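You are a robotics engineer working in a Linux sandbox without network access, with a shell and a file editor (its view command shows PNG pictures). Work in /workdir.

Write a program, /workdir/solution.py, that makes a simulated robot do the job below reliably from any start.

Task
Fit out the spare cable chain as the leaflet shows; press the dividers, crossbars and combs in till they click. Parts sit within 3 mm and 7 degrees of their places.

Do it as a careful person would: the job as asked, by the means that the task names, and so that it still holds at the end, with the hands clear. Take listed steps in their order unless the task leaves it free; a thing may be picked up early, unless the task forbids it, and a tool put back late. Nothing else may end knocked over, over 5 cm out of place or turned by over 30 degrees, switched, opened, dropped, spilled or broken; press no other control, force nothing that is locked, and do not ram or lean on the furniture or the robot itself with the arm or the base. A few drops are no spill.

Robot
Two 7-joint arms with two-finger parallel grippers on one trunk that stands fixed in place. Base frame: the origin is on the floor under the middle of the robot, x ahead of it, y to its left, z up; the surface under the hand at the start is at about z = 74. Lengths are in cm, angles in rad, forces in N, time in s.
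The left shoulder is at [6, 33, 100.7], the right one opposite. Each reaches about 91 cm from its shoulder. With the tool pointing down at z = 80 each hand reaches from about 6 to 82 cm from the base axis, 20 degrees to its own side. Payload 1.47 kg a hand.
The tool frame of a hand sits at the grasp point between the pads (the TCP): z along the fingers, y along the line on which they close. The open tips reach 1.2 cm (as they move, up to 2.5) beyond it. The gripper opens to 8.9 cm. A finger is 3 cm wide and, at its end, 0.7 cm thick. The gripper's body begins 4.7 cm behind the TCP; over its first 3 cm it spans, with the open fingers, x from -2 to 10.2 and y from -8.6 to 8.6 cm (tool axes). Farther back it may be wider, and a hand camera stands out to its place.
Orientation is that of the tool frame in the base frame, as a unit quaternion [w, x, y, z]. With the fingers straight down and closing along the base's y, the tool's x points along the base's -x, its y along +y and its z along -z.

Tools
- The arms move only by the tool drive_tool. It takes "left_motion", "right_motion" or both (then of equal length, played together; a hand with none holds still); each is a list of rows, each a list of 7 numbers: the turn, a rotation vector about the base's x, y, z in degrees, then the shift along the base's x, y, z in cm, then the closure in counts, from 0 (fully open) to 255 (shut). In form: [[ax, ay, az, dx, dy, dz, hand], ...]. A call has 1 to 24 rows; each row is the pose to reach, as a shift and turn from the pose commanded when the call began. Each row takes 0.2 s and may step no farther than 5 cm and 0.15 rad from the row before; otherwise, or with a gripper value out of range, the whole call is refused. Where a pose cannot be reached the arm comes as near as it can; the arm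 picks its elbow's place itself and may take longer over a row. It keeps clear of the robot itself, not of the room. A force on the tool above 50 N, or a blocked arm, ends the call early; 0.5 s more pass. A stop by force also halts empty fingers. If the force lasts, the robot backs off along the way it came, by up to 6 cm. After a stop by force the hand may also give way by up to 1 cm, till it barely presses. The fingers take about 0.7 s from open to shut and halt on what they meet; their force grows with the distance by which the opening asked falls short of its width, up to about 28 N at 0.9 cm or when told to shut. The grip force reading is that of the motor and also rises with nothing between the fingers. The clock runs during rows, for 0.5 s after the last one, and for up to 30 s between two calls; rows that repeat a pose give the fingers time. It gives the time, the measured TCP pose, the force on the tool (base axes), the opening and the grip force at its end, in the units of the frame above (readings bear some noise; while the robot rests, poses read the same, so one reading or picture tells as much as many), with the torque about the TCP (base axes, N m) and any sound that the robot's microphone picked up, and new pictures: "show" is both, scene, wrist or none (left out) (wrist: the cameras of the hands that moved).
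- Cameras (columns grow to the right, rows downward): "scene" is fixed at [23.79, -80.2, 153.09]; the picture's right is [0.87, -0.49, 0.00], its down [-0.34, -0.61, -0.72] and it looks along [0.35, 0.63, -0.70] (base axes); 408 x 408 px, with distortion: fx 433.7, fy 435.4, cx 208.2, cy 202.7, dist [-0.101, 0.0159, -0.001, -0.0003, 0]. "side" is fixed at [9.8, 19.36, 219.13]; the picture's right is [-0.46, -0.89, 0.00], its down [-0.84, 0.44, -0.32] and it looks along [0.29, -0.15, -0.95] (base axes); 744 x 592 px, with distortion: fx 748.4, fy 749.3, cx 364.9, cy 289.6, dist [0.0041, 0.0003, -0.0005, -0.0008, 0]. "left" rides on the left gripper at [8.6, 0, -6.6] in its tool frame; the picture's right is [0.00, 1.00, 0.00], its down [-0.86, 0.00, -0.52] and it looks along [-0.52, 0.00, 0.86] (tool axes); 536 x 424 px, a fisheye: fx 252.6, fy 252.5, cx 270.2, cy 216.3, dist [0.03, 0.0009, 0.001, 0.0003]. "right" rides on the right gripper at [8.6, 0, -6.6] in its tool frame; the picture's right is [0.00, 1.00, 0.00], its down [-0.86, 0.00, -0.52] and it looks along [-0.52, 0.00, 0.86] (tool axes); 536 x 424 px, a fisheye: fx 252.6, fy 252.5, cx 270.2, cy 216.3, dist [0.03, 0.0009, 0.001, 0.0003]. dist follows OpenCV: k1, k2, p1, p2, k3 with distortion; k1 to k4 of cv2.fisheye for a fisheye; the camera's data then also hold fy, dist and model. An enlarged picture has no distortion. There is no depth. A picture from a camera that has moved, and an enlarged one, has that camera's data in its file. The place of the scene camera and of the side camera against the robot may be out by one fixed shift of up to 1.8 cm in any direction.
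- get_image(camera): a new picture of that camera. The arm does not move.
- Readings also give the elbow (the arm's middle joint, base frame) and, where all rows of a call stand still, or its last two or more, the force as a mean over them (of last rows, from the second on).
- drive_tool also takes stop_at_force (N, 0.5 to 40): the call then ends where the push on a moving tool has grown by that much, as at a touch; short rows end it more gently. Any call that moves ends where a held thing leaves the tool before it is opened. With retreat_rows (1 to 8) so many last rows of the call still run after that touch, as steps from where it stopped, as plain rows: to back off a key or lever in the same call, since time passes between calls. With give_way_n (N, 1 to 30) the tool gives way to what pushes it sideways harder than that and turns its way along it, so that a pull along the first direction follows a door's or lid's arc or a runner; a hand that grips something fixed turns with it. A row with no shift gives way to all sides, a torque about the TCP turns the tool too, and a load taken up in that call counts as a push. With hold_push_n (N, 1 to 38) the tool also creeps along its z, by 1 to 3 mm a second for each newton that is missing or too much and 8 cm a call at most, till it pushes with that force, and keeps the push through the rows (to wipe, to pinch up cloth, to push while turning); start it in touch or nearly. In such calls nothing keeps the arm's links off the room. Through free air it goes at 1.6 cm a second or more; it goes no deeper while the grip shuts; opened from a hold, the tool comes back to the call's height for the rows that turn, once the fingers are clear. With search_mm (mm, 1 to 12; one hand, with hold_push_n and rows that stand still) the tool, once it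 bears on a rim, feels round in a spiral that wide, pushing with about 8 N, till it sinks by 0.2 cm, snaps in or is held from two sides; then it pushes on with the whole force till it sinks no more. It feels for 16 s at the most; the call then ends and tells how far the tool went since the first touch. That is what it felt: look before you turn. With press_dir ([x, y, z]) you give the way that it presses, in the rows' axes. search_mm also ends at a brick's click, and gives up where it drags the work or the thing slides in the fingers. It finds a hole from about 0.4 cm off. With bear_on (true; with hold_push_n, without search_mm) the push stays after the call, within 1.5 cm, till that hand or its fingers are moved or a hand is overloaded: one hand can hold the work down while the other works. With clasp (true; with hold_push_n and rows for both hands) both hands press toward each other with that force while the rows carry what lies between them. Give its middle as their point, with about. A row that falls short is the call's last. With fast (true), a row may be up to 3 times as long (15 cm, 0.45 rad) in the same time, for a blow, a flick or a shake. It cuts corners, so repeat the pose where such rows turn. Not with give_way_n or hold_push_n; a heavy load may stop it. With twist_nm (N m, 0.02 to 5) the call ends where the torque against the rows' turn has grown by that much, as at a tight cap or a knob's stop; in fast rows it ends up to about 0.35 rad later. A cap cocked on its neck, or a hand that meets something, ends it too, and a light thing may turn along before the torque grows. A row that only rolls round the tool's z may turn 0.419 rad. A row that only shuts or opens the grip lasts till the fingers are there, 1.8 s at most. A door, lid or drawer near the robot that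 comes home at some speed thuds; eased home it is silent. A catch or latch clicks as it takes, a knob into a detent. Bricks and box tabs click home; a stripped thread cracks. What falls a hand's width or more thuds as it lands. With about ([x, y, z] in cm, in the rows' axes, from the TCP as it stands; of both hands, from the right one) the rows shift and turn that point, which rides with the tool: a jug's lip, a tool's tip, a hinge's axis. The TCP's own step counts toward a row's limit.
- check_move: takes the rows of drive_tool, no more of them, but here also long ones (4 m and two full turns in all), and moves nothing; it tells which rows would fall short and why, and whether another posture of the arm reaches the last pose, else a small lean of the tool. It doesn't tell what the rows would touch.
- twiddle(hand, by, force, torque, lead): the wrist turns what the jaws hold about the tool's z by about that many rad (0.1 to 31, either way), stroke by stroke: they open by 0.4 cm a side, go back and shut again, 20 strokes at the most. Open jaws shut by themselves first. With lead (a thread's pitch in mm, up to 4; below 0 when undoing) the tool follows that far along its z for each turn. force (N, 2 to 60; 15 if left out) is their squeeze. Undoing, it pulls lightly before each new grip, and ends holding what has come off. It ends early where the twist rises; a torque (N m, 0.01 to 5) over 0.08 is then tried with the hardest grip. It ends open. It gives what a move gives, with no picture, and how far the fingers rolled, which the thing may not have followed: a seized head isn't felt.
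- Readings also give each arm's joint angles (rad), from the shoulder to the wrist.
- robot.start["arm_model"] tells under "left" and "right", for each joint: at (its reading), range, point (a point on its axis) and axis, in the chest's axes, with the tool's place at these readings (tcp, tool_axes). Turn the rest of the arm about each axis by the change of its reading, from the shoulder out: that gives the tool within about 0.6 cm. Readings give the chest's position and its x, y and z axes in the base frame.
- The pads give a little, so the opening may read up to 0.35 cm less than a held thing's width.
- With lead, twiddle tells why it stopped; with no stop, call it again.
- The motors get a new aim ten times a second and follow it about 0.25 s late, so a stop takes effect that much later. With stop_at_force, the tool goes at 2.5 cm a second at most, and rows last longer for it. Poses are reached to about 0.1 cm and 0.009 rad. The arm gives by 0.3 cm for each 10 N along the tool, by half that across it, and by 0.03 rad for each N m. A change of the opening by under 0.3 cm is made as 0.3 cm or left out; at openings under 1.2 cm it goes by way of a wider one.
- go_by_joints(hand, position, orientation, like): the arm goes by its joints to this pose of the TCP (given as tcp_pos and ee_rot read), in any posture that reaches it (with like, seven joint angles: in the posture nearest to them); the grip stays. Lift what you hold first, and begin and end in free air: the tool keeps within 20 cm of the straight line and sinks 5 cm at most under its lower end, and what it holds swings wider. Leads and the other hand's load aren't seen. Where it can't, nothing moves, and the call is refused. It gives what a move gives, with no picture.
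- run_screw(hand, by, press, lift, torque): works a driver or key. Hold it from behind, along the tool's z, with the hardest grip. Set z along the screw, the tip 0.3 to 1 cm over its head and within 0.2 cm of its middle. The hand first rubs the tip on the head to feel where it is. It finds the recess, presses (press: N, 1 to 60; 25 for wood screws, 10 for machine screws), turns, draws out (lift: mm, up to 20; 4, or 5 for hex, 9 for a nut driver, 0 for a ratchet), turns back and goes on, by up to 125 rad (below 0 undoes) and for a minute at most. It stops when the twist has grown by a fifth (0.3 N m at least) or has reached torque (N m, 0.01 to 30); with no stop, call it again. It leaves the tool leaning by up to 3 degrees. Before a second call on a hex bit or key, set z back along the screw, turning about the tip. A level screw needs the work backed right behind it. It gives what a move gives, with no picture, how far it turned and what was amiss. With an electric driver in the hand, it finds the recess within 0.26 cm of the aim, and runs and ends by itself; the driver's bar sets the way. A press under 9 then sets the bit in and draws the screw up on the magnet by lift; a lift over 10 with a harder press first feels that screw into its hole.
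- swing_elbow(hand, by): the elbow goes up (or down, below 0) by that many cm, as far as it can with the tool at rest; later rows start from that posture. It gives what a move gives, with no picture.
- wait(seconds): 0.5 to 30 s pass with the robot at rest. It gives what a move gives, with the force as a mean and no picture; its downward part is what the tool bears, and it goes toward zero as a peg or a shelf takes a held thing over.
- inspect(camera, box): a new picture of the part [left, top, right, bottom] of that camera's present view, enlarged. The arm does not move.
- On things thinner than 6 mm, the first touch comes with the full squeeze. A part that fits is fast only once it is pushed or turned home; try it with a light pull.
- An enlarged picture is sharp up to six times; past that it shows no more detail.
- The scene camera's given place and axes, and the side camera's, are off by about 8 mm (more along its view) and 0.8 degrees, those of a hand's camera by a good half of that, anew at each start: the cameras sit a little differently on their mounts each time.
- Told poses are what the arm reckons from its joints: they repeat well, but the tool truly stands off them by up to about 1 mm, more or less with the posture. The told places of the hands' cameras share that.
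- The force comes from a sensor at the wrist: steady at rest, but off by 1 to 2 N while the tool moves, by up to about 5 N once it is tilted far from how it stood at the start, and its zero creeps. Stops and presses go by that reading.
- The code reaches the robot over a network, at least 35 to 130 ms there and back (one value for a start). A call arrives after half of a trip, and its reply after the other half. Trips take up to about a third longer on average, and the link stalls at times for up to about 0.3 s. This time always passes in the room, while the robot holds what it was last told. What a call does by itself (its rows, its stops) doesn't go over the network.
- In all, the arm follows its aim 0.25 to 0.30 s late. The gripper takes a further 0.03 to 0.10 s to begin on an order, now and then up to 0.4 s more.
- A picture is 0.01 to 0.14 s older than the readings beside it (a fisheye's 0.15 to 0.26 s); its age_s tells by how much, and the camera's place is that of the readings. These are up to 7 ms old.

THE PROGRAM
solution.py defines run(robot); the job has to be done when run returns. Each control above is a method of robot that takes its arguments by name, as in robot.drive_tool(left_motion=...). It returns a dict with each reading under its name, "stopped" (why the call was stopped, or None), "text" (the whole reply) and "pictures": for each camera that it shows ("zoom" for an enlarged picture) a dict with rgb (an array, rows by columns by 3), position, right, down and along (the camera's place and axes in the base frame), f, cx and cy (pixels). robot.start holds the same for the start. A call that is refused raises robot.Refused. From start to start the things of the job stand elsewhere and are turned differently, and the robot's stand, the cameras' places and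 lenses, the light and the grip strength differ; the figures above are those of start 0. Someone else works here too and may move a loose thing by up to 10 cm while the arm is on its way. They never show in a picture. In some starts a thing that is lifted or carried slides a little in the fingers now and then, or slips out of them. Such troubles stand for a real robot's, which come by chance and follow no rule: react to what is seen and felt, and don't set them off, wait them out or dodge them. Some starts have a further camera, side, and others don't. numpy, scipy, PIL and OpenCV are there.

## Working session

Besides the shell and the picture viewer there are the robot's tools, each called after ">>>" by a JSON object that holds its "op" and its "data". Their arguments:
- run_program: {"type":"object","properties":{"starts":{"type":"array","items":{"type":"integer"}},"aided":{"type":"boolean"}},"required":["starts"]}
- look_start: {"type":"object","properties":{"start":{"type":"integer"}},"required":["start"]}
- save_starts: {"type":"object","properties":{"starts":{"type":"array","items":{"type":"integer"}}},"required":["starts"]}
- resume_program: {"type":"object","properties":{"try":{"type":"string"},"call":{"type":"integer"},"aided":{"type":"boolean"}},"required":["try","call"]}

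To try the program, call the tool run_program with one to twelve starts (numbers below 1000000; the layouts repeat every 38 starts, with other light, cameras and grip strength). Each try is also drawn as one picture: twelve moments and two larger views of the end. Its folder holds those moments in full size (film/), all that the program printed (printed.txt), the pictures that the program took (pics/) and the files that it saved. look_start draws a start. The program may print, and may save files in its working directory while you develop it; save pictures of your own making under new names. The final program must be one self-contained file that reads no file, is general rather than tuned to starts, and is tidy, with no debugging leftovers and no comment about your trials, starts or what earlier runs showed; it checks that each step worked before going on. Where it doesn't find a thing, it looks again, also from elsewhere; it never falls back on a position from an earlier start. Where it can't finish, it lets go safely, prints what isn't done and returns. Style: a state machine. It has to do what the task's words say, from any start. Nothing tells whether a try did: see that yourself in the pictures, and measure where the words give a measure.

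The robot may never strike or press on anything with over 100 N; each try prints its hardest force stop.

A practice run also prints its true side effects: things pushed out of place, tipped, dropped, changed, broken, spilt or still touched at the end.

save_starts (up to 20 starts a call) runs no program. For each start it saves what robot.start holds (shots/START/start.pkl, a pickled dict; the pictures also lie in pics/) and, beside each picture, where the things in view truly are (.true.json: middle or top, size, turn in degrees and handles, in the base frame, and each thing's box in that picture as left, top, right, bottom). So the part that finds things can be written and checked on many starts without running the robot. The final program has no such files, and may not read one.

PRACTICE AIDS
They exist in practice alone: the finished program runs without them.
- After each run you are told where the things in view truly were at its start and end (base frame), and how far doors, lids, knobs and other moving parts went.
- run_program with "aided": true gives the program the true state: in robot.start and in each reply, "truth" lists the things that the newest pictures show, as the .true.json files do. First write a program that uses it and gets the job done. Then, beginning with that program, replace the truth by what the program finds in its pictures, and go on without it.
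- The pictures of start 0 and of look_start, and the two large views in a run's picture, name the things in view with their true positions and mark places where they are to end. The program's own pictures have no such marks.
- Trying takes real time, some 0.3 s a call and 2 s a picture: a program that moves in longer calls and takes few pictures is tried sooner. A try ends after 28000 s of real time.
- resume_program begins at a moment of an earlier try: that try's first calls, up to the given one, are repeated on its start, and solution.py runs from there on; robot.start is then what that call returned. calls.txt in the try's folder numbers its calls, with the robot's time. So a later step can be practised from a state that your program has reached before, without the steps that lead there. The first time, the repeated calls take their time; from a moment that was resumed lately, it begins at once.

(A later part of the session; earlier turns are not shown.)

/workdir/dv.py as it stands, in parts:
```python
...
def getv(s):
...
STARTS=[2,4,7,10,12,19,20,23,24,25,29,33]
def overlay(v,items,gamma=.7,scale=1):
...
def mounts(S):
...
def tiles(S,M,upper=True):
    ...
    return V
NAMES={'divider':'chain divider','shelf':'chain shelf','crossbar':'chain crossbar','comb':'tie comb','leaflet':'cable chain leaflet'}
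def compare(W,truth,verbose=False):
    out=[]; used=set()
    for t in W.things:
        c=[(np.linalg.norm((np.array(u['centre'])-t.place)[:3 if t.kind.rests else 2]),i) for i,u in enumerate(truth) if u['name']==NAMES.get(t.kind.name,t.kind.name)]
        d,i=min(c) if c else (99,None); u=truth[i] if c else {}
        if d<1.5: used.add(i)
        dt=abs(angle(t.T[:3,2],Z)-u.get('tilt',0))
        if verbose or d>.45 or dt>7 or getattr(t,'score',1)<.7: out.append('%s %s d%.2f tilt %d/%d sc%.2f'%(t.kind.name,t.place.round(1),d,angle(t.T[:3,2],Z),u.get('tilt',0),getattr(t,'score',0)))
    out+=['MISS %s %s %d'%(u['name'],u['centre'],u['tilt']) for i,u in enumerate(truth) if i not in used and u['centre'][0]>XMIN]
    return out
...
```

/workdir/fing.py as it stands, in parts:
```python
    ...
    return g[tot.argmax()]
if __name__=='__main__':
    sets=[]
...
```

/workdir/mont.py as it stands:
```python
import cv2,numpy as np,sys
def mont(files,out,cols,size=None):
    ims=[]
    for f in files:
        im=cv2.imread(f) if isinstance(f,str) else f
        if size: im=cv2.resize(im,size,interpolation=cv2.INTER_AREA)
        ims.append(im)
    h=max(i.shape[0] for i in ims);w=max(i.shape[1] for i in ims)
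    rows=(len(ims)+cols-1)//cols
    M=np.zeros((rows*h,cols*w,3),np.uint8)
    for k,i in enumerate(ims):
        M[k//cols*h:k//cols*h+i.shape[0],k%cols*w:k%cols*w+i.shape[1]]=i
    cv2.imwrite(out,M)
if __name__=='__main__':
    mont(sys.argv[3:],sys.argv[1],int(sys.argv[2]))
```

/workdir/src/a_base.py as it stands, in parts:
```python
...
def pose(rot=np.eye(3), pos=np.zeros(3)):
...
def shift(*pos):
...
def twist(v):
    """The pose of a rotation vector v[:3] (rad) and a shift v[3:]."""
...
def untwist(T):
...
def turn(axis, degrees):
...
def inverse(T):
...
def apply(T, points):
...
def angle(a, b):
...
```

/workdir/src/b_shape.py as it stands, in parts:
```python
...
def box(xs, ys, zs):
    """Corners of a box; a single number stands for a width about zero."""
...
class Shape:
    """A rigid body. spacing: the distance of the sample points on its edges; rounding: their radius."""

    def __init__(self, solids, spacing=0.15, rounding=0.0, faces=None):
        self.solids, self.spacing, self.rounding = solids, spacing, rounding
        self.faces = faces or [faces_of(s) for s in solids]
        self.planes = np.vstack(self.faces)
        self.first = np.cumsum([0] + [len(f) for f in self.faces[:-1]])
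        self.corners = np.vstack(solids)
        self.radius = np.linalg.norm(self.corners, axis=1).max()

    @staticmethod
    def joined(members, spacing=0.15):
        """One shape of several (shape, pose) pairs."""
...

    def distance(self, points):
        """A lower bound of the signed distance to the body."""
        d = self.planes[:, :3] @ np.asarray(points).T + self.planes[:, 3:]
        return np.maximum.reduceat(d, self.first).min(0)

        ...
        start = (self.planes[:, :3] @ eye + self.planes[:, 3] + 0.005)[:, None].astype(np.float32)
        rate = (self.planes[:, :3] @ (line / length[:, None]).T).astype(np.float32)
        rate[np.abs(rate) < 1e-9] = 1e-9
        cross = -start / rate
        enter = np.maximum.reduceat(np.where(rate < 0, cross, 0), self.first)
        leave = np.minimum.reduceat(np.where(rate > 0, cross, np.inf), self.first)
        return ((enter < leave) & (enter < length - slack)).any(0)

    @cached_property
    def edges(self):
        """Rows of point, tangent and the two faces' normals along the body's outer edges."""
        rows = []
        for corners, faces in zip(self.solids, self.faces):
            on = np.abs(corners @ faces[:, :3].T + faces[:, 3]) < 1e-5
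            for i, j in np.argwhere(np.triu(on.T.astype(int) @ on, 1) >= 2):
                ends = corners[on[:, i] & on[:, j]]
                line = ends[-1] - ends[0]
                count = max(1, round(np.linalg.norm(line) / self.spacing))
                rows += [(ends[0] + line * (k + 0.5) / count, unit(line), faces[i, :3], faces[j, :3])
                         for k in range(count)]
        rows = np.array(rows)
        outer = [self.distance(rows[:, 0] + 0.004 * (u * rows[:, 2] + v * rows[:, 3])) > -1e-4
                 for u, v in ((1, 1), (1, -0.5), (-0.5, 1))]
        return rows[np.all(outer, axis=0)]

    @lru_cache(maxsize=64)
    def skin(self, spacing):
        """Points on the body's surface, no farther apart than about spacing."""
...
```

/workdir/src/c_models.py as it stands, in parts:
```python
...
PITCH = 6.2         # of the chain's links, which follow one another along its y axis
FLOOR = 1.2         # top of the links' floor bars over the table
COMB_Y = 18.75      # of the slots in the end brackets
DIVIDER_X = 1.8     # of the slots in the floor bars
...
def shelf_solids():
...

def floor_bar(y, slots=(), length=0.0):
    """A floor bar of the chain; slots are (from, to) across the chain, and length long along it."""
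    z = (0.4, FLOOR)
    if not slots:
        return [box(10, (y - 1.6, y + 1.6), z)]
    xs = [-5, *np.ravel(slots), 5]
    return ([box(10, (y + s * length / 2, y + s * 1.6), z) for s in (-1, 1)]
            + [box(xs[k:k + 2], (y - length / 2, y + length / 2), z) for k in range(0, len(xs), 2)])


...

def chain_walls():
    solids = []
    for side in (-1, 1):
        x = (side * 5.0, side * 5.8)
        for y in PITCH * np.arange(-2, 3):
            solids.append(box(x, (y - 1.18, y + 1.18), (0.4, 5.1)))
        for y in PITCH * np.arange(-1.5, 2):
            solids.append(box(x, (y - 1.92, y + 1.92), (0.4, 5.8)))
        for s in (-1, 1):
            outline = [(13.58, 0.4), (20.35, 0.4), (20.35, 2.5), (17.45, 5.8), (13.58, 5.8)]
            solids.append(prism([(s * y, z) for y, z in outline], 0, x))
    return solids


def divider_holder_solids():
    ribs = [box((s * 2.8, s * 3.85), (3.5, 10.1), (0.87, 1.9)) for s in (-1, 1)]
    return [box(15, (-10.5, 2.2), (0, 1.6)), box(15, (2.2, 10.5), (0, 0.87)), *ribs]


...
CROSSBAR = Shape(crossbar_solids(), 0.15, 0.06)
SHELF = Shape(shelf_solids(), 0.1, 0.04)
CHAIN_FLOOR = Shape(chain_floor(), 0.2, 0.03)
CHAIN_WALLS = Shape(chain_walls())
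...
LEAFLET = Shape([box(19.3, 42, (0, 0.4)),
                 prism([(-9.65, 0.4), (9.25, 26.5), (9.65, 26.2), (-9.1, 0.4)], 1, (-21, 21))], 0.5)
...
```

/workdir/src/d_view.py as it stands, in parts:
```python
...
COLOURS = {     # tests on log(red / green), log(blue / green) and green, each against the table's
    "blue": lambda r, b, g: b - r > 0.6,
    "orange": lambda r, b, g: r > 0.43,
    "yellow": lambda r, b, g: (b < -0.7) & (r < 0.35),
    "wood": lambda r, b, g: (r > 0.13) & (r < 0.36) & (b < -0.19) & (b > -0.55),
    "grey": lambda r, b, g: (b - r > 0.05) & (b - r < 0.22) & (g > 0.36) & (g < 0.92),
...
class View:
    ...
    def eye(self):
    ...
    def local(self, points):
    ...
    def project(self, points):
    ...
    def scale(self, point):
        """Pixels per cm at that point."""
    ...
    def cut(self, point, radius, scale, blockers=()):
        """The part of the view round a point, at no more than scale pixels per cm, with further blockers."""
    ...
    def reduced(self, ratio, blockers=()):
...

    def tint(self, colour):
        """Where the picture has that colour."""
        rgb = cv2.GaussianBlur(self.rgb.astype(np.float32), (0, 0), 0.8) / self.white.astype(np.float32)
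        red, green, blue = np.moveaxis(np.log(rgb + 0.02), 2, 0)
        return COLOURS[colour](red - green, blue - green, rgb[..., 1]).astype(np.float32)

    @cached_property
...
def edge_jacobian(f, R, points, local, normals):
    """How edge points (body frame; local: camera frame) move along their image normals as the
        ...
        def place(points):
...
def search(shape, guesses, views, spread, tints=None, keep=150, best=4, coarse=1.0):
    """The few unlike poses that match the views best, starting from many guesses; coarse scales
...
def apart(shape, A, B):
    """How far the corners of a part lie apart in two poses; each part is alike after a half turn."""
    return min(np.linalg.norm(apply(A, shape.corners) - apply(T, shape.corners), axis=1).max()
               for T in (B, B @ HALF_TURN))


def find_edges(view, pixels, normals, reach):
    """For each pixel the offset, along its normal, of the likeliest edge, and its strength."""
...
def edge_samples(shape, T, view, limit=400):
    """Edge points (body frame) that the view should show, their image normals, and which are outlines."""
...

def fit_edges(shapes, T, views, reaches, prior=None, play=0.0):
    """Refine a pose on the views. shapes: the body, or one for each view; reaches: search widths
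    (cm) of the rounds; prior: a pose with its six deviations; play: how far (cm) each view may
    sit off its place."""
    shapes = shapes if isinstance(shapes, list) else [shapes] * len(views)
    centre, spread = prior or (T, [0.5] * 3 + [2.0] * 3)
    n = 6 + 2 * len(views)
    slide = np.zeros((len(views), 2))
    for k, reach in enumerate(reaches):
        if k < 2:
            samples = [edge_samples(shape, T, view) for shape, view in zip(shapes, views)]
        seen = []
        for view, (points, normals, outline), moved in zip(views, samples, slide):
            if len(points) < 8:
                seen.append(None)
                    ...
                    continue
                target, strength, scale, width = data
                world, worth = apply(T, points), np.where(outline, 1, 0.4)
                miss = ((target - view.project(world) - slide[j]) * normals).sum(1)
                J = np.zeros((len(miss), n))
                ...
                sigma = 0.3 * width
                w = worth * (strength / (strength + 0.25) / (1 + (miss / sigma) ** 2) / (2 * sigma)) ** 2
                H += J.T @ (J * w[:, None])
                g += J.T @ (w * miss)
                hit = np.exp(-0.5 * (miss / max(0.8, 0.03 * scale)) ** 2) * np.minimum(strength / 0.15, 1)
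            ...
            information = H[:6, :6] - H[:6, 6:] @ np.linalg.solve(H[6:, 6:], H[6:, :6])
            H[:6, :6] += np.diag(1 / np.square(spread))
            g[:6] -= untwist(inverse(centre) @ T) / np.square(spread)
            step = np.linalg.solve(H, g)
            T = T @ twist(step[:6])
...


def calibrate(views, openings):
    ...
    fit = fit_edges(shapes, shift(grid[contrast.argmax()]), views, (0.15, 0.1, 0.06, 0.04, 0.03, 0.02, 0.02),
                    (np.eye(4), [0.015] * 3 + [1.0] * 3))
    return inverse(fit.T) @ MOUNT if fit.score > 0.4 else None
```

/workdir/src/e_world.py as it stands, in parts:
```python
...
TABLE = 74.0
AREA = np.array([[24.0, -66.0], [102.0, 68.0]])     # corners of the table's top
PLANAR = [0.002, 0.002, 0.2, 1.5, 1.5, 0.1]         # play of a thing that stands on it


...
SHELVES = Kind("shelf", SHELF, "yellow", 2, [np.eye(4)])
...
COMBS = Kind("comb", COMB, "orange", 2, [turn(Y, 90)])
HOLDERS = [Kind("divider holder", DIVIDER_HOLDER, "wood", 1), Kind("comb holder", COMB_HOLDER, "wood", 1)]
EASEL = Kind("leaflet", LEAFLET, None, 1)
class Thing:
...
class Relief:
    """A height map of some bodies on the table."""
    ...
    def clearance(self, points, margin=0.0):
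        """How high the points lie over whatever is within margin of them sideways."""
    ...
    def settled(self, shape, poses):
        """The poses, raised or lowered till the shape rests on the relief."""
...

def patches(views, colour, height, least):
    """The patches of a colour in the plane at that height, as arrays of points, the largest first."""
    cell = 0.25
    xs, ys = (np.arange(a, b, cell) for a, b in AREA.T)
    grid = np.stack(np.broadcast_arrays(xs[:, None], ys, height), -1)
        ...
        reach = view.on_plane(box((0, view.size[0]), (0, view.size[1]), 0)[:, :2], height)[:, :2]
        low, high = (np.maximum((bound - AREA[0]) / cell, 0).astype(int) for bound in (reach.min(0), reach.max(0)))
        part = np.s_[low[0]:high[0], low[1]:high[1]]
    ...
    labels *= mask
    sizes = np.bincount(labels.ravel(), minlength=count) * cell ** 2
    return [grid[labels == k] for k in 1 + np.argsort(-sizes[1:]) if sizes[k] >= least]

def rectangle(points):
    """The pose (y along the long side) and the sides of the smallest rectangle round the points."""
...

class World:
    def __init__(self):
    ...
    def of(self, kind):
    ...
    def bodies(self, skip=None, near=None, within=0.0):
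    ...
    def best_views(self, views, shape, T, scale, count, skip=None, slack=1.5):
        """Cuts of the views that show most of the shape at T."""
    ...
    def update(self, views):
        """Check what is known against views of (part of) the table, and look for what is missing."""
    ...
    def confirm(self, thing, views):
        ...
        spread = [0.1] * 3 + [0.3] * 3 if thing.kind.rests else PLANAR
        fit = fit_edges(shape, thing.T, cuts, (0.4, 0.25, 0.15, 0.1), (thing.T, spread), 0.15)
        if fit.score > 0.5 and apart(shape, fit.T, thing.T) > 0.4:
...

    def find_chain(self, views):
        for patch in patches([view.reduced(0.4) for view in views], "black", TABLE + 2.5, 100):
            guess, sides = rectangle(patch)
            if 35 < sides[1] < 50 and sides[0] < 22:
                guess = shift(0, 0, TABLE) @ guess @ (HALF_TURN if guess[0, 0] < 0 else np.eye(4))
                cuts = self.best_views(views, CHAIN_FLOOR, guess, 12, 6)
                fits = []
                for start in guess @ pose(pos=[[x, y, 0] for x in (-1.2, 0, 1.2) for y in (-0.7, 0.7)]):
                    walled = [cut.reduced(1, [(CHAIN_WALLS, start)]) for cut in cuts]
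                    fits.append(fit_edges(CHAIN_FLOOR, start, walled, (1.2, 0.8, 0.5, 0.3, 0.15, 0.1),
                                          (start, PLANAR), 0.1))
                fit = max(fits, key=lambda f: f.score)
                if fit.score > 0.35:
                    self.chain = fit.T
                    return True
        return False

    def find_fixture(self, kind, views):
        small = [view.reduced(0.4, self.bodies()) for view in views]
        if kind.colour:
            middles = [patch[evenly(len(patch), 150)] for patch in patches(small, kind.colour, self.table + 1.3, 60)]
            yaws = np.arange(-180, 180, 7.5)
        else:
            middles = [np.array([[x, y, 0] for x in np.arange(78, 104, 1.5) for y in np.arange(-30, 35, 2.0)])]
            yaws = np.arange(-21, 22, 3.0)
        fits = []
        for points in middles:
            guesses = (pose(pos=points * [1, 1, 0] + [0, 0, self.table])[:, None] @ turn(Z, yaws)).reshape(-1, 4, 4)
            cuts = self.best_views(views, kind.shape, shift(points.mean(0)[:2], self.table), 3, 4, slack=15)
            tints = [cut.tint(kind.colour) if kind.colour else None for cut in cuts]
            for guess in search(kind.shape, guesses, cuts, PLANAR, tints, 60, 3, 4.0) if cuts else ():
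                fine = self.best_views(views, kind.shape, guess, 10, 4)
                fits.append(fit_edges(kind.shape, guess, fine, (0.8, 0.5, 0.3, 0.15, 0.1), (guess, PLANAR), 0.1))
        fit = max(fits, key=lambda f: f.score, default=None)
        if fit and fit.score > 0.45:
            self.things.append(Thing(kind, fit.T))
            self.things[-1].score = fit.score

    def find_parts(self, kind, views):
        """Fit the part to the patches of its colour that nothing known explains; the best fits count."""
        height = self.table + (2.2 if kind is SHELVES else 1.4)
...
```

View /workdir/v/a.png

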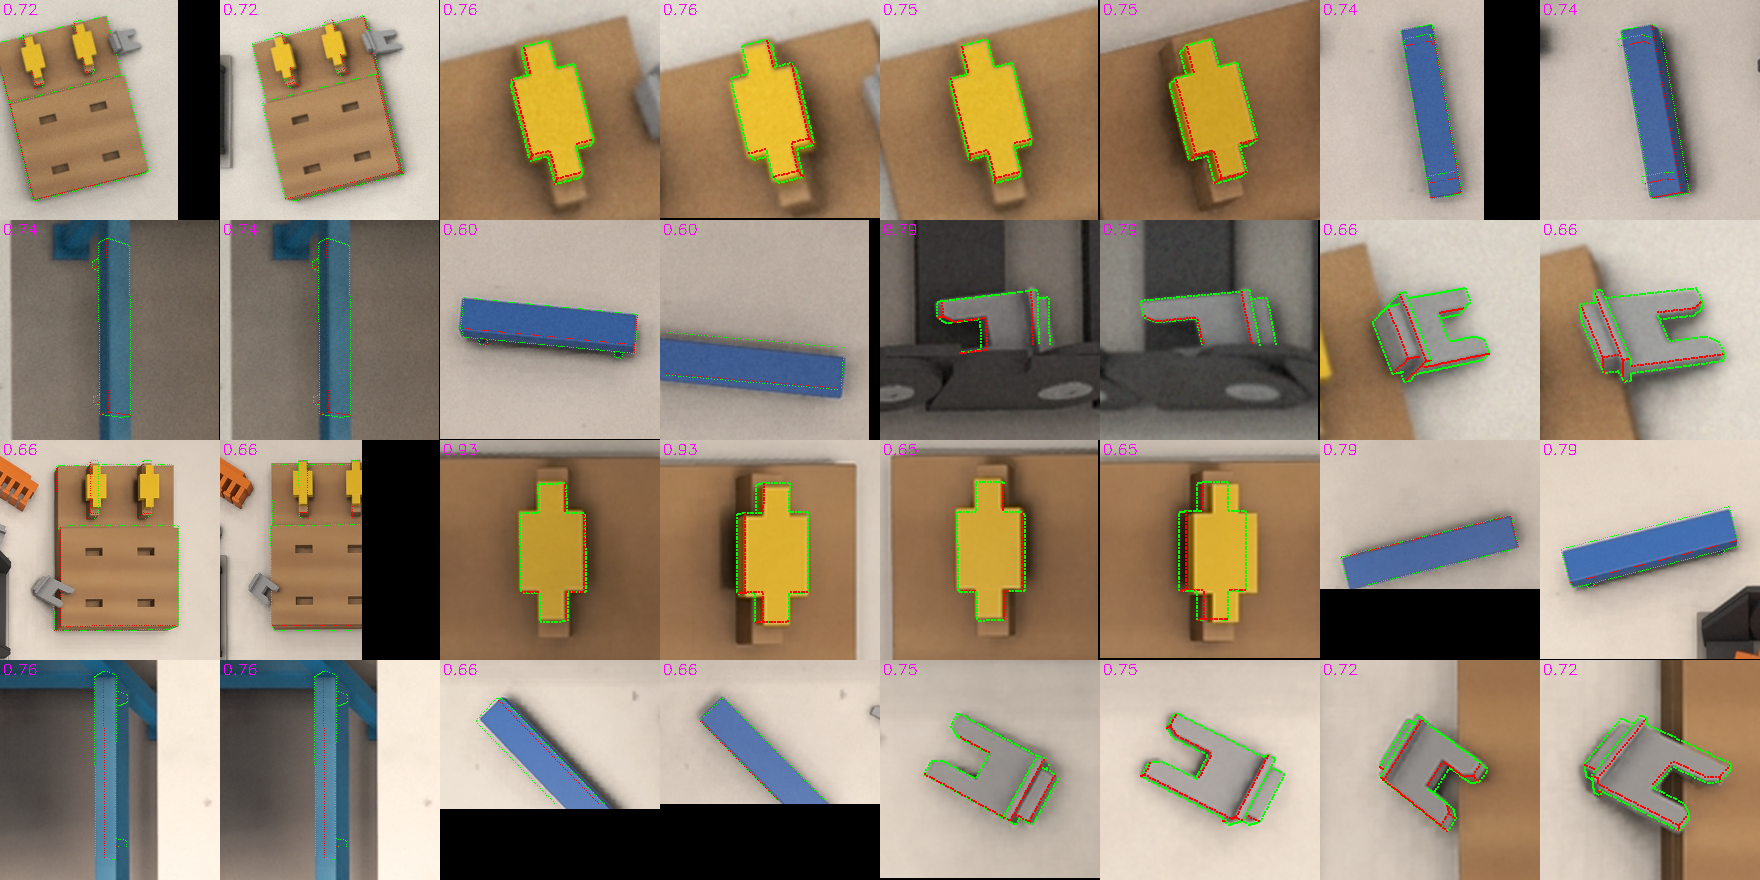

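```bash
cd /workdir && cat > t2.py <<'E'
exec(open('dv.py').read())
def truthbodies(S):
    B=[]
    for t in S['truth']:
        if t['name']=='comb holder':
            c=t['centre']; B+= [(CHAIN_FLOOR,shift(c[0]-14.5,c[1],74)),(COMB_HOLDER,shift(c[:2],74)@turn(Z,-90))]
        if t['name']=='chain crossbar': B.append((CROSSBAR,shift(t['centre'])@turn(Z,t['yaw'])))
        if t['name']=='chain shelf': B.append((SHELF,shift(t['centre'])@turn(Z,t['yaw'])))
    return B
def solve(V,B,sig):
    D=np.eye(4); ch=[T for s,T in B if s is CHAIN_FLOOR][0]
    V=[v.reduced(1,[(CHAIN_WALLS,ch)]) for v in V]; base=[v.T for v in V]
    sm=[[edge_samples(s,T,v,300) for s,T in B] for v in V]
    for w in (8,6,4,3,2,2):
        H=np.diag(1/np.square(sig)); g=-untwist(D)/np.square(sig); R=[]
        for v,T0,ss in zip(V,base,sm):
            v.T=T0@D
            for (s,T),(p,n,o) in zip(B,ss):
                if o.sum()<10: continue
                p,n=apply(T,p[o]),n[o]; px=v.project(p); off,st=find_edges(v,px,n,w)
                J=-edge_jacobian(v.f,np.eye(3),v.local(p),v.local(p),n); ww=(st/(st+.25)/(1+(off/(.4*w))**2))**2
                H+=J.T@(J*ww[:,None]); g+=J.T@(ww*off); R.append(np.abs(off[st>.3]))
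        D=D@twist(np.linalg.solve(H,g))
    d=untwist(D); return np.r_[np.degrees(d[:3]),d[3:],np.median(np.concatenate(R))]
if __name__=='__main__':
  for s in STARTS[:8]:
    S=getv(s); M=mounts(S); V=tiles(S,M,False); B=truthbodies(S)
    for h in HANDS:
        m=untwist(inverse(MOUNT)@M[h])
        print(s,h[0],np.r_[np.degrees(m[:3]),m[3:]].round(2),'rot',solve([v for v in V if v.hand==h],B,[1,1,1,1e-4,1e-4,1e-4]).round(2)[[0,1,2,6]],'all',solve([v for v in V if v.hand==h],B,[1]*6).round(2))
E
python t2.py
```

```text
2 l [ 0.37 -0.1   0.58  0.22 -0.3  -0.06] rot [-0.17  0.02  0.12  0.64] all [-0.35 -0.01  0.1   0.03 -0.17  0.    0.51]
2 r [ 1.08 -0.23  0.28  0.16  0.05 -0.16] rot [-0.21 -0.07  0.12  0.54] all [-0.36 -0.28  0.04  0.18 -0.15  0.04  0.38]
4 l [ 0.32  0.41 -0.19  0.22 -0.11 -0.82] rot [-0.02  0.02 -0.13  0.52] all [ 0.09  0.05 -0.11 -0.03  0.09  0.02  0.5 ]
4 r [-0.25  0.07  0.29 -0.16 -0.22  0.38] rot [-0.02  0.06  0.11  0.41] all [-0.06 -0.04  0.06  0.11 -0.04 -0.    0.38]
7 l [ 0.18  0.09 -0.07  0.09  0.5  -0.47] rot [-0.07 -0.05  0.01  0.5 ] all [-0.22 -0.14 -0.02  0.07 -0.12 -0.02  0.47]
7 r [ 0.4  -0.07  0.07  0.29  0.11 -1.14] rot [-0.15 -0.04  0.04  0.35] all [-0.14 -0.1   0.02  0.05 -0.    0.05  0.35]
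10 l [ 0.22 -0.38  0.01 -0.08  0.27  0.54] rot [-0.13 -0.08  0.08  0.63] all [-0.15 -0.23  0.07  0.1  -0.01 -0.13  0.48]
10 r [-0.27 -0.11 -0.01 -0.13 -0.12 -0.98] rot [-0.04  0.05  0.05  0.55] all [-0.11 -0.1   0.05  0.14 -0.05 -0.05  0.45]
12 l [0.35 0.19 0.1  0.19 0.13 0.13] rot [0.05 0.12 0.13 0.56] all [ 0.02 -0.08  0.09  0.17  0.   -0.1   0.47]
12 r [ 0.09  0.38  0.11 -0.54  0.04  0.1 ] rot [-0.3   0.04  0.05  0.51] all [-0.49 -0.05 -0.03  0.08 -0.17  0.    0.5 ]
19 l [ 0.18 -0.05 -0.31  0.26 -0.03 -0.69] rot [-0.16 -0.07  0.07  0.44] all [-0.16 -0.11  0.06  0.03  0.   -0.04  0.43]
19 r [ 0.05  0.09  0.61 -0.16  0.27  0.55] rot [ 0.01 -0.07  0.15  0.88] all [-0.08 -0.37  0.15  0.36 -0.1   0.08  0.71]
20 l [ 0.27  0.34  0.17 -0.04 -0.11 -0.25] rot [-0.16  0.   -0.01  0.54] all [-0.25 -0.18 -0.04  0.16 -0.06 -0.05  0.44]
20 r [-0.36 -0.17  0.14 -0.14 -0.29 -0.74] rot [-0.02  0.06 -0.23  0.67] all [ 0.05  0.03 -0.23  0.02  0.05  0.03  0.66]
23 l [ 0.2   0.22  0.05 -0.34  0.04 -0.47] rot [-0.09 -0.01  0.06  0.4 ] all [-0.07 -0.01  0.06 -0.01  0.02 -0.04  0.35]
23 r [ 0.3   0.06 -0.   -0.    0.25  1.15] rot [-0.25  0.    0.11  0.49] all [-0.34 -0.07  0.09  0.08 -0.07 -0.04  0.4 ]
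```

```bash
cd /workdir && python - <<'E'
s=open('src/b_shape.py').read()
s=s.replace('''    """A rigid body. spacing: the distance of the sample points on its edges; rounding: their radius."""

    def __init__(self, solids, spacing=0.15, rounding=0.0, faces=None):
        self.solids, self.spacing, self.rounding = solids, spacing, rounding
''','''    """A rigid body. spacing: the distance of the sample points on its edges; rounding: their radius;
    alike: the turns that leave it as it was."""

    def __init__(self, solids, spacing=0.15, rounding=0.0, faces=None, alike=(np.eye(4), HALF_TURN)):
        self.solids, self.spacing, self.rounding, self.alike = solids, spacing, rounding, np.array(alike)
''')
s=s.replace('''    def distance(self, points):''','''    @cached_property
    def middle(self):
        """The centre of mass, roughly."""
        return np.average([s.mean(0) for s in self.solids], 0, [ConvexHull(s).volume for s in self.solids])

    def distance(self, points):''')
open('src/b_shape.py','w').write(s)

s=open('src/c_models.py').read()
a=s.index("def floor_bar"); b=s.index("def chain_walls")
s=s[:a]+'''def slab(xs, ys, zs, columns=(), rows=()):
    """A slab with a hole wherever one of the columns (from x, to x) crosses one of the rows."""
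    x, y = [xs[0], *np.ravel(columns), xs[1]], [ys[0], *np.ravel(rows), ys[1]]
    return ([box(xs, y[k:k + 2], zs) for k in range(0, len(y), 2)]
            + [box(x[k:k + 2], row, zs) for row in rows for k in range(0, len(x), 2)])


def spans(middles, length):
    return [(m - length / 2, m + length / 2) for m in middles]


def chain_floor():
    solids = [box(14.8, 42, (0, 0.4))]
    for y in (-COMB_Y, *PITCH * np.arange(-2, 3), COMB_Y):
        slots = {PITCH: (spans((-DIVIDER_X, DIVIDER_X), 1.0), spans([y], 2.1)),
                 COMB_Y: (spans([0], 6.12), spans([y], 1.0))}.get(abs(y), ())
        solids += slab((-5, 5), (y - 1.6, y + 1.6), (0.4, FLOOR), *slots)
    return solids


'''+s[b:]
s=s.replace("return [box(15, (-10.5, 2.2), (0, 1.6)), box(15, (2.2, 10.5), (0, 0.87)), *ribs]",
"""pockets = slab((-7.5, 7.5), (-10.5, 2.2), (0.87, 1.6), spans((-3.3, 3.3), 2.2), spans((-7.5, -1.0), 1.05))
    return [box(15, 21, (0, 0.87)), *pockets, *ribs]""")
s=s.replace("SHELF = Shape(shelf_solids(), 0.1, 0.04)","SHELF = Shape(shelf_solids(), 0.1, 0.04, alike=(np.eye(4), HALF_TURN, turn(X, 180), turn(Y, 180)))")
open('src/c_models.py','w').write(s)

s=open('src/d_view.py').read()
s=s.replace('"blue": lambda r, b, g: b - r > 0.6,','"blue": lambda r, b, g: (b > 0.4) & (b > -0.75 * r),')
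s=s.replace('''    """How far the corners of a part lie apart in two poses; each part is alike after a half turn."""
    return min(np.linalg.norm(apply(A, shape.corners) - apply(T, shape.corners), axis=1).max()
               for T in (B, B @ HALF_TURN))
''','''    """How far the corners of a part lie apart in two poses, or in poses that look alike."""
    return np.linalg.norm(apply(A, shape.corners) - apply(B @ shape.alike, shape.corners), axis=2).max(1).min()


def colour_merit(shape, T, view, tint):
    """The share of the shape's outline that is filled with its colour, less the share of its rim that is."""
    inside = np.zeros(view.size[::-1], np.uint8)
    for corners in shape.solids:
        pixels = np.clip(view.project(apply(T, corners)), -1e4, 1e4)
        cv2.fillConvexPoly(inside, cv2.convexHull(np.round(pixels * 16).astype(np.int32)), 1, shift=4)
    free = view.nearness * (view.local(T[:3, 3])[2] - 0.6) < 1
    core = cv2.erode(inside, np.ones((3, 3), np.uint8)) > 0
    rim = cv2.dilate(inside, np.ones((9, 9), np.uint8)) > cv2.dilate(inside, np.ones((3, 3), np.uint8))
    filled, spilt = (tint[part & free].sum() / max((part & free).sum(), 20) for part in (core, rim))
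    return filled - spilt


def belief(T, spread, axes=np.eye(4)):
    """A prior on a pose: T, with six deviations that are given along some other frame's axes."""
    turned = np.kron(np.eye(2), axes[:3, :3].T @ T[:3, :3])
    return T, turned.T @ np.diag(1 / np.square(spread)) @ turned
''')
s=s.replace('''(cm) of the rounds; prior: a pose with its six deviations; play: how far (cm) each view may
    sit off its place."""''','''(cm) of the rounds; prior: a belief; play: how far (cm) each view may sit off its place."""''')
s=s.replace("def fit_edges(shapes, T, views, reaches, prior=None, play=0.0):","def fit_edges(shapes, T, views, reaches, prior, play=0.0):")
s=s.replace("    centre, spread = prior or (T, [0.5] * 3 + [2.0] * 3)\n","    centre, firmness = prior\n")
s=s.replace("""            H[:6, :6] += np.diag(1 / np.square(spread))
            g[:6] -= untwist(inverse(centre) @ T) / np.square(spread)
""","""            H[:6, :6] += firmness
            g[:6] -= firmness @ untwist(inverse(centre) @ T)
""")
s=s.replace("""/ (2 * sigma)) ** 2
""","""/ (2 * sigma)) ** 2
                w *= min(1.0, 60 / worth.sum())
""")
s=s.replace("(np.eye(4), [0.015] * 3 + [1.0] * 3))","belief(np.eye(4), [0.03] * 3 + [2.0] * 3))")
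s=s.replace('''    def tint(self, colour):
        """Where the picture has that colour."""
        rgb = cv2.GaussianBlur(self.rgb.astype(np.float32), (0, 0), 0.8) / self.white.astype(np.float32)
        red, green, blue = np.moveaxis(np.log(rgb + 0.02), 2, 0)
        return COLOURS[colour](red - green, blue - green, rgb[..., 1]).astype(np.float32)
''','''    @cached_property
    def hues(self):
        rgb = cv2.GaussianBlur(self.rgb.astype(np.float32), (0, 0), 1.0) / self.white.astype(np.float32)
        red, green, blue = np.moveaxis(np.log(rgb + 0.02), 2, 0)
        return red - green, blue - green, rgb[..., 1]

    def tint(self, colour):
        """Where the picture has that colour."""
        return COLOURS[colour](*self.hues).astype(np.float32)
''')
open('src/d_view.py','w').write(s)

s=open('src/e_world.py').read()
a=s.index("def rectangle"); b=s.index("class World")
s=s[:a]+'''def rectangle(points, sides):
    """The pose of the rectangle (sides along its x and y) that covers most of the points, and their area."""
    best = (0, None)
    size = np.round(np.array(sides) / PATCH_CELL).astype(int)
    for T in turn(Z, np.arange(-90, 90, 2.0)):
        flat = (points @ T[:3, :3])[:, :2]
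        low = flat.min(0)
        bins = [np.arange(a, b + 2 * PATCH_CELL, PATCH_CELL) for a, b in zip(low, flat.max(0))]
        counts = np.histogram2d(*flat.T, bins)[0].astype(np.float32)
        covered = cv2.boxFilter(counts, -1, tuple(map(int, size[::-1])), normalize=False, borderType=cv2.BORDER_CONSTANT)
        if covered.max() > best[0]:
            middle = np.argwhere(covered >= 0.998 * covered.max()).mean(0)
            best = covered.max(), T @ shift(low + (middle + 0.25) * PATCH_CELL, 0)
    return best[1], best[0] * PATCH_CELL ** 2


'''+s[b:]
s=s.replace("    cell = 0.25\n","").replace("np.arange(a, b, cell)","np.arange(a, b, PATCH_CELL)").replace("AREA[0]) / cell","AREA[0]) / PATCH_CELL").replace("* cell ** 2","* PATCH_CELL ** 2")
s=s.replace("PLANAR = [0.002, 0.002, 0.2, 1.5, 1.5, 0.1]         # play of a thing that stands on it\n","PLANAR = [0.002, 0.002, 0.2, 1.5, 1.5, 0.05]        # play of a thing that stands on it\nPATCH_CELL = 0.25\n")
s=s.replace("(thing.T, spread), 0.15)","belief(thing.T, spread), 0.1)")
a=s.index("    def find_chain")
s=s[:a]+'''    def find_chain(self, views):
        for patch in patches([view.reduced(0.4) for view in views], "black", TABLE + 2.5, 150):
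            guess, area = rectangle(patch, (11.6, 40.7))
            if area > 0.6 * len(patch) * PATCH_CELL ** 2:
                guess = shift(0, 0, TABLE) @ guess
                cuts = self.best_views(views, CHAIN_FLOOR, guess, 12, 6)
                fits = []
                for start in guess @ pose(pos=[[-1, 0, 0], [0, 0, 0], [1, 0, 0]]):
                    walled = [cut.reduced(1, [(CHAIN_WALLS, start)]) for cut in cuts]
                    fits.append(fit_edges(CHAIN_FLOOR, start, walled, (1.2, 0.8, 0.5, 0.3, 0.15, 0.1),
                                          belief(start, PLANAR[:5] + [0.2]), 0.05))
                fit = max(fits, key=lambda f: f.score)
                if fit.score > 0.35:
                    self.chain = fit.T
                    return True
        return False

    def find_fixture(self, kind, views):
        shape, guesses = kind.shape, []
        if kind.colour:
            sides = np.ptp(shape.corners, axis=0)[:2]
            small = [view.reduced(0.4, self.bodies()) for view in views]
            for patch in patches(small, kind.colour, self.table + 1.3, 0.5 * sides.prod()):
                T, area = rectangle(patch, sides)
                if area > 0.55 * sides.prod():
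                    guesses += list(shift(0, 0, self.table) @ T @ shape.alike)
        else:
            spots = [[x, y, self.table] for x in np.arange(80, 102, 1.5) for y in np.arange(-30, 35, 2.0)]
            grid = (pose(pos=spots)[:, None] @ turn(Z, np.arange(-21, 22, 3.0))).reshape(-1, 4, 4)
            cuts = self.best_views(views, shape, shift(np.mean(spots, 0)), 3, 6, slack=15)
            guesses = search(shape, grid, cuts, PLANAR, None, 60, 3, 4.0) if cuts else []
        fits = [fit_edges(shape, T, self.best_views(views, shape, T, 10, 4), (0.8, 0.5, 0.3, 0.15, 0.1),
                          belief(T, PLANAR), 0.1) for T in guesses]
        fit = max(fits, key=lambda f: f.score, default=None)
        if fit and fit.score > 0.45:
            self.things.append(Thing(kind, fit.T))
            self.things[-1].score = fit.score

    def find_parts(self, kind, views):
        """Fit the part to the patches of its colour that nothing known explains; the best fits count."""
        height = self.table + (2.2 if kind is SHELVES else 1.2)
        tried = []
        for _ in range(3):
            small = [view.reduced(0.5, [(LEAFLET, thing.T) for thing in self.of(EASEL)]) for view in views]
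            relief, fits, known = self.relief(), [], len(self.things)
            taken = Relief([(thing.shape, thing.T) for thing in self.of(kind)], self.table - 1)
            for patch in patches(small, kind.colour, height, 0.15 * kind.shape.radius ** 2)[:kind.count + 8]:
                patch = patch[taken.clearance(patch, 0.9) > height - self.table + 0.5]
                if len(patch) * PATCH_CELL ** 2 > 0.15 * kind.shape.radius ** 2:
                    if all(np.linalg.norm(patch.mean(0) - other) > 0.3 for other in tried):
                        tried.append(patch.mean(0))
                        fits.append(self.fit_patch(kind, patch, views, relief))
            for fit in sorted(filter(None, fits), key=lambda f: -f.score):
                free = all(apart(kind.shape, fit.T, other.T) > 1.5 for other in self.of(kind))
                if DEBUG: print("   cand", kind.name, fit.T[:3, 3].round(1), "%.2f" % fit.score, fit.terms)
                if fit.score > 0.5 and free and len(self.of(kind)) < kind.count:
                    self.things.append(Thing(kind, fit.T))
                    self.things[-1].score = fit.score
            if len(self.things) == known or len(self.of(kind)) == kind.count:
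                return

    def fit_patch(self, kind, patch, views, relief):
        """The likeliest pose of a part on a patch: lying flat if that fits well, else leaning."""
        shape, middle = kind.shape, patch.mean(0)
        cuts = self.best_views(views, shape, shift(middle), 14, 3, slack=np.ptp(patch, axis=0).max() / 4 + 0.5)
        if not cuts:
            return None
        tints = [cut.tint(kind.colour) for cut in cuts]
        rounds = [(np.repeat(turn(Z, np.arange(0, 360, 6.0)) @ rest, 20, 0), 60) for rest in kind.rests]
        rounds.append((pose(Rotation.random(8000, RANDOM).as_matrix()), 200))
        best = None
        for k, (turns, keep) in enumerate(rounds):
            spots = middle + (patch[RANDOM.choice(len(patch), len(turns))] - middle) * RANDOM.random((len(turns), 1))
            guesses = relief.settled(shape, pose(pos=spots) @ turns)
            for guess in search(shape, guesses, cuts[:2], [0.3] * 3 + [0.5] * 3, tints[:2], keep, 3, 1.5):
                fit = self.fit_part(kind, guess, cuts, tints, relief)
                best = fit if best is None or fit.score > best.score else best
            if best.score > 0.85:
                break
        return best

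    @staticmethod
    def fit_part(kind, guess, cuts, tints, relief):
        """Refine a loose part's pose, both free and laid flat, and rate how well it fits and rests."""
        shape = kind.shape
        reaches = np.geomspace(0.35, 1.8 / max(cut.scale(guess[:3, 3]) for cut in cuts), 5)
        priors = [belief(guess, [0.15] * 3 + [0.3] * 3)]
        for rest in (np.array(kind.rests)[:, None] @ shape.alike).reshape(-1, 4, 4):
            up = guess[:3, :3] @ rest[2, :3]
            if angle(up, Z) < 25:
                level = turn(np.cross(up, Z), angle(up, Z))[:3, :3]
                flat = relief.settled(shape, pose(level @ guess[:3, :3], guess[:3, 3])[None])[0]
                priors.append(belief(flat, [0.005, 0.005, 0.2, 0.5, 0.5, 0.05]))
        fits = [fit_edges(shape, prior[0], cuts, reaches, prior, 0.05) for prior in priors]
        for fit in fits:
            colour = np.mean([colour_merit(shape, fit.T, cut, tint) for cut, tint in zip(cuts, tints)])
            fit.terms = np.round([fit.score, colour, relief.unrest(shape, fit.T)], 2)
            fit.score = 0.7 * fit.score + 0.3 * colour - 0.25 * min(relief.unrest(shape, fit.T), 1)
        return max(fits, key=lambda f: f.score)
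'''
s=s.replace('''

def patches(''','''
    def unrest(self, shape, T):
        """By how much (cm) the shape at T sinks into the relief, or lacks support round its centre of mass."""
        points = apply(T, shape.skin(shape.radius / 8))
        over = self.clearance(points, 0.15)
        ways = turn(Z, np.arange(0, 360, 30.0))[:, :3, 0]
        beyond = (points - apply(T, shape.middle)) @ ways.T > -0.2
        lacking = np.where(beyond, over[:, None], 9).min(0).max()
        return max(lacking - 0.15, -np.percentile(self.clearance(points), 4) - 0.15, 0)


def patches(''')
s+="\n\nDEBUG = False\n"
open('src/e_world.py','w').write(s)
E
cat > t.py <<'E'
exec(open('dv.py').read())
XMIN=43; DEBUG=len(sys.argv)==2
for s in map(int,sys.argv[1:]):
    S=getv(s); V=tiles(S,mounts(S)); t0=time.time(); W=World(); W.update(V)
    print(s,'%.1fs'%(time.time()-t0),None if W.chain is None else (W.chain[:3,3].round(2),np.degrees(untwist(W.chain)[:3]).round(2))); print('   '+'\n   '.join(compare(W,S['truth'])))
E
sed -i "s/or getattr(t,'score',1)<.7/or getattr(t,'score',1)<.6/; s/dt=abs(angle(t.T\[:3,2\],Z)-u.get('tilt',0))/dt=np.abs(angle((t.T@t.shape.alike)[:,:3,2],Z)-u.get('tilt',0)).min()/; s/d>.45 or/d>(.35 if t.kind.rests else .7) or/" dv.py
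(python t.py 2 4 7 10 12 19 > o1.txt & python t.py 20 23 24 25 29 33 > o2.txt; wait; cat o1.txt o2.txt)
```

```text
2 5.0s (array([61.69, 15.06, 73.99]), array([ 0.  , -0.  ,  0.04]))
   leaflet [93.9 15.5 74. ] d0.11 tilt 0/0 sc0.60
4 6.9s (array([56.49,  5.04, 73.98]), array([-0.01, -0.  , -0.03]))
   
7 4.5s (array([56.56, 14.98, 73.99]), array([-0.02, -0.01, -0.02]))
   crossbar [78.7 43.8 74.6] d0.10 tilt 7/0 sc0.84
10 5.8s (array([56.52,  0.01, 74.03]), array([-0.03, -0.  ,  0.  ]))
   crossbar [62.1 35.5 74.8] d0.37 tilt 26/0 sc0.83
   crossbar [73.2 24.9 74.7] d0.27 tilt 18/0 sc0.80
   divider [64.5 -9.  74.7] d0.12 tilt 90/90 sc0.56
12 6.1s (array([61.49,  5.14, 73.93]), array([-0.01,  0.  ,  0.19]))
   
19 6.1s (array([ 56.56, -10.1 ,  73.99]), array([-0.02, -0.01,  0.16]))
   shelf [ 73.5 -39.   75.2] d1.00 tilt 66/0 sc0.54
   MISS chain shelf [74.1, -45.1, 76.1] 0
   MISS divider holder [67.0, -42.6, 74.9] 0
20 7.7s (array([61.58, -5.01, 74.01]), array([-0.02, -0.  , -0.27]))
   crossbar [73.2 19.  74.5] d0.32 tilt 16/0 sc0.85
23 4.7s (array([56.52,  5.03, 74.  ]), array([ 0.  , -0.01, -0.08]))
   MISS chain crossbar [65.2, 19.8, 74.7] 0
24 6.5s (array([61.58,  9.97, 74.08]), array([-0.01, -0.01, -0.03]))
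   crossbar [48.9 35.9 74.7] d0.20 tilt 7/0 sc0.89
   divider [58.2 -6.7 75.7] d0.41 tilt 96/111 sc0.66
25 3.9s (array([61.58, -5.03, 73.98]), array([ 0.01, -0.01,  0.11]))
   crossbar [56.  30.7 74.8] d0.17 tilt 17/0 sc0.90
29 5.9s (array([56.51, 10.09, 74.02]), array([-0.03, -0.  ,  0.04]))
   crossbar [42.5 34.1 74.7] d0.39 tilt 0/0 sc0.78
33 6.3s (array([61.54,  5.04, 74.03]), array([-0.05, -0.01, -0.01]))
   leaflet [93.6  3.7 74. ] d0.83 tilt 0/0 sc0.70
   crossbar [60.  37.1 74.7] d0.26 tilt 19/0 sc0.91
```

```bash
cd /workdir && python t.py 23 | grep -i crossb; cat > t2.py <<'E'
exec(open('dv.py').read())
S=getv(19); V=tiles(S,mounts(S)); W=World(); W.find_chain(V)
small=[v.reduced(.4,W.bodies()) for v in V]; ims=[]
for p in patches(small,'wood',75.3,50):
    T,a=rectangle(p,(15,21)); print(len(p)/16,T[:3,3],a,np.degrees(untwist(T)[2]))
    if a>200:
        for G in shift(0,0,74)@T@DIVIDER_HOLDER.alike:
            c=W.best_views(V,DIVIDER_HOLDER,G,10,4); f=fit_edges(DIVIDER_HOLDER,G,c,(.8,.5,.3,.15,.1),belief(G,PLANAR),.1); print(f.score,f.T[:3,3])
            ims+=[overlay(x,[(DIVIDER_HOLDER,f.T)],1) for x in c]
mont(ims,'v/a.png',4)
E
python t2.py
```

```text
   cand crossbar [54.2 45.6 74.7] 0.92 [0.91 0.95 0.  ]
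   cand crossbar [66.  33.1 74.7] 0.91 [0.89 0.95 0.  ]
   cand crossbar [64.5 20.5 76.9] 0.46 [0.44 0.54 0.04]
   MISS chain crossbar [65.2, 19.8, 74.7] 0
304.625 [ 67.175 -42.208   0.   ] 290.4375 -82.00000000000001
0.3810136763462174 [ 67.037 -42.439  74.002]
0.378560232256418 [ 66.983 -42.586  74.004]
155.125 [71.18  -9.166  0.   ] 132.625 -28.0
```

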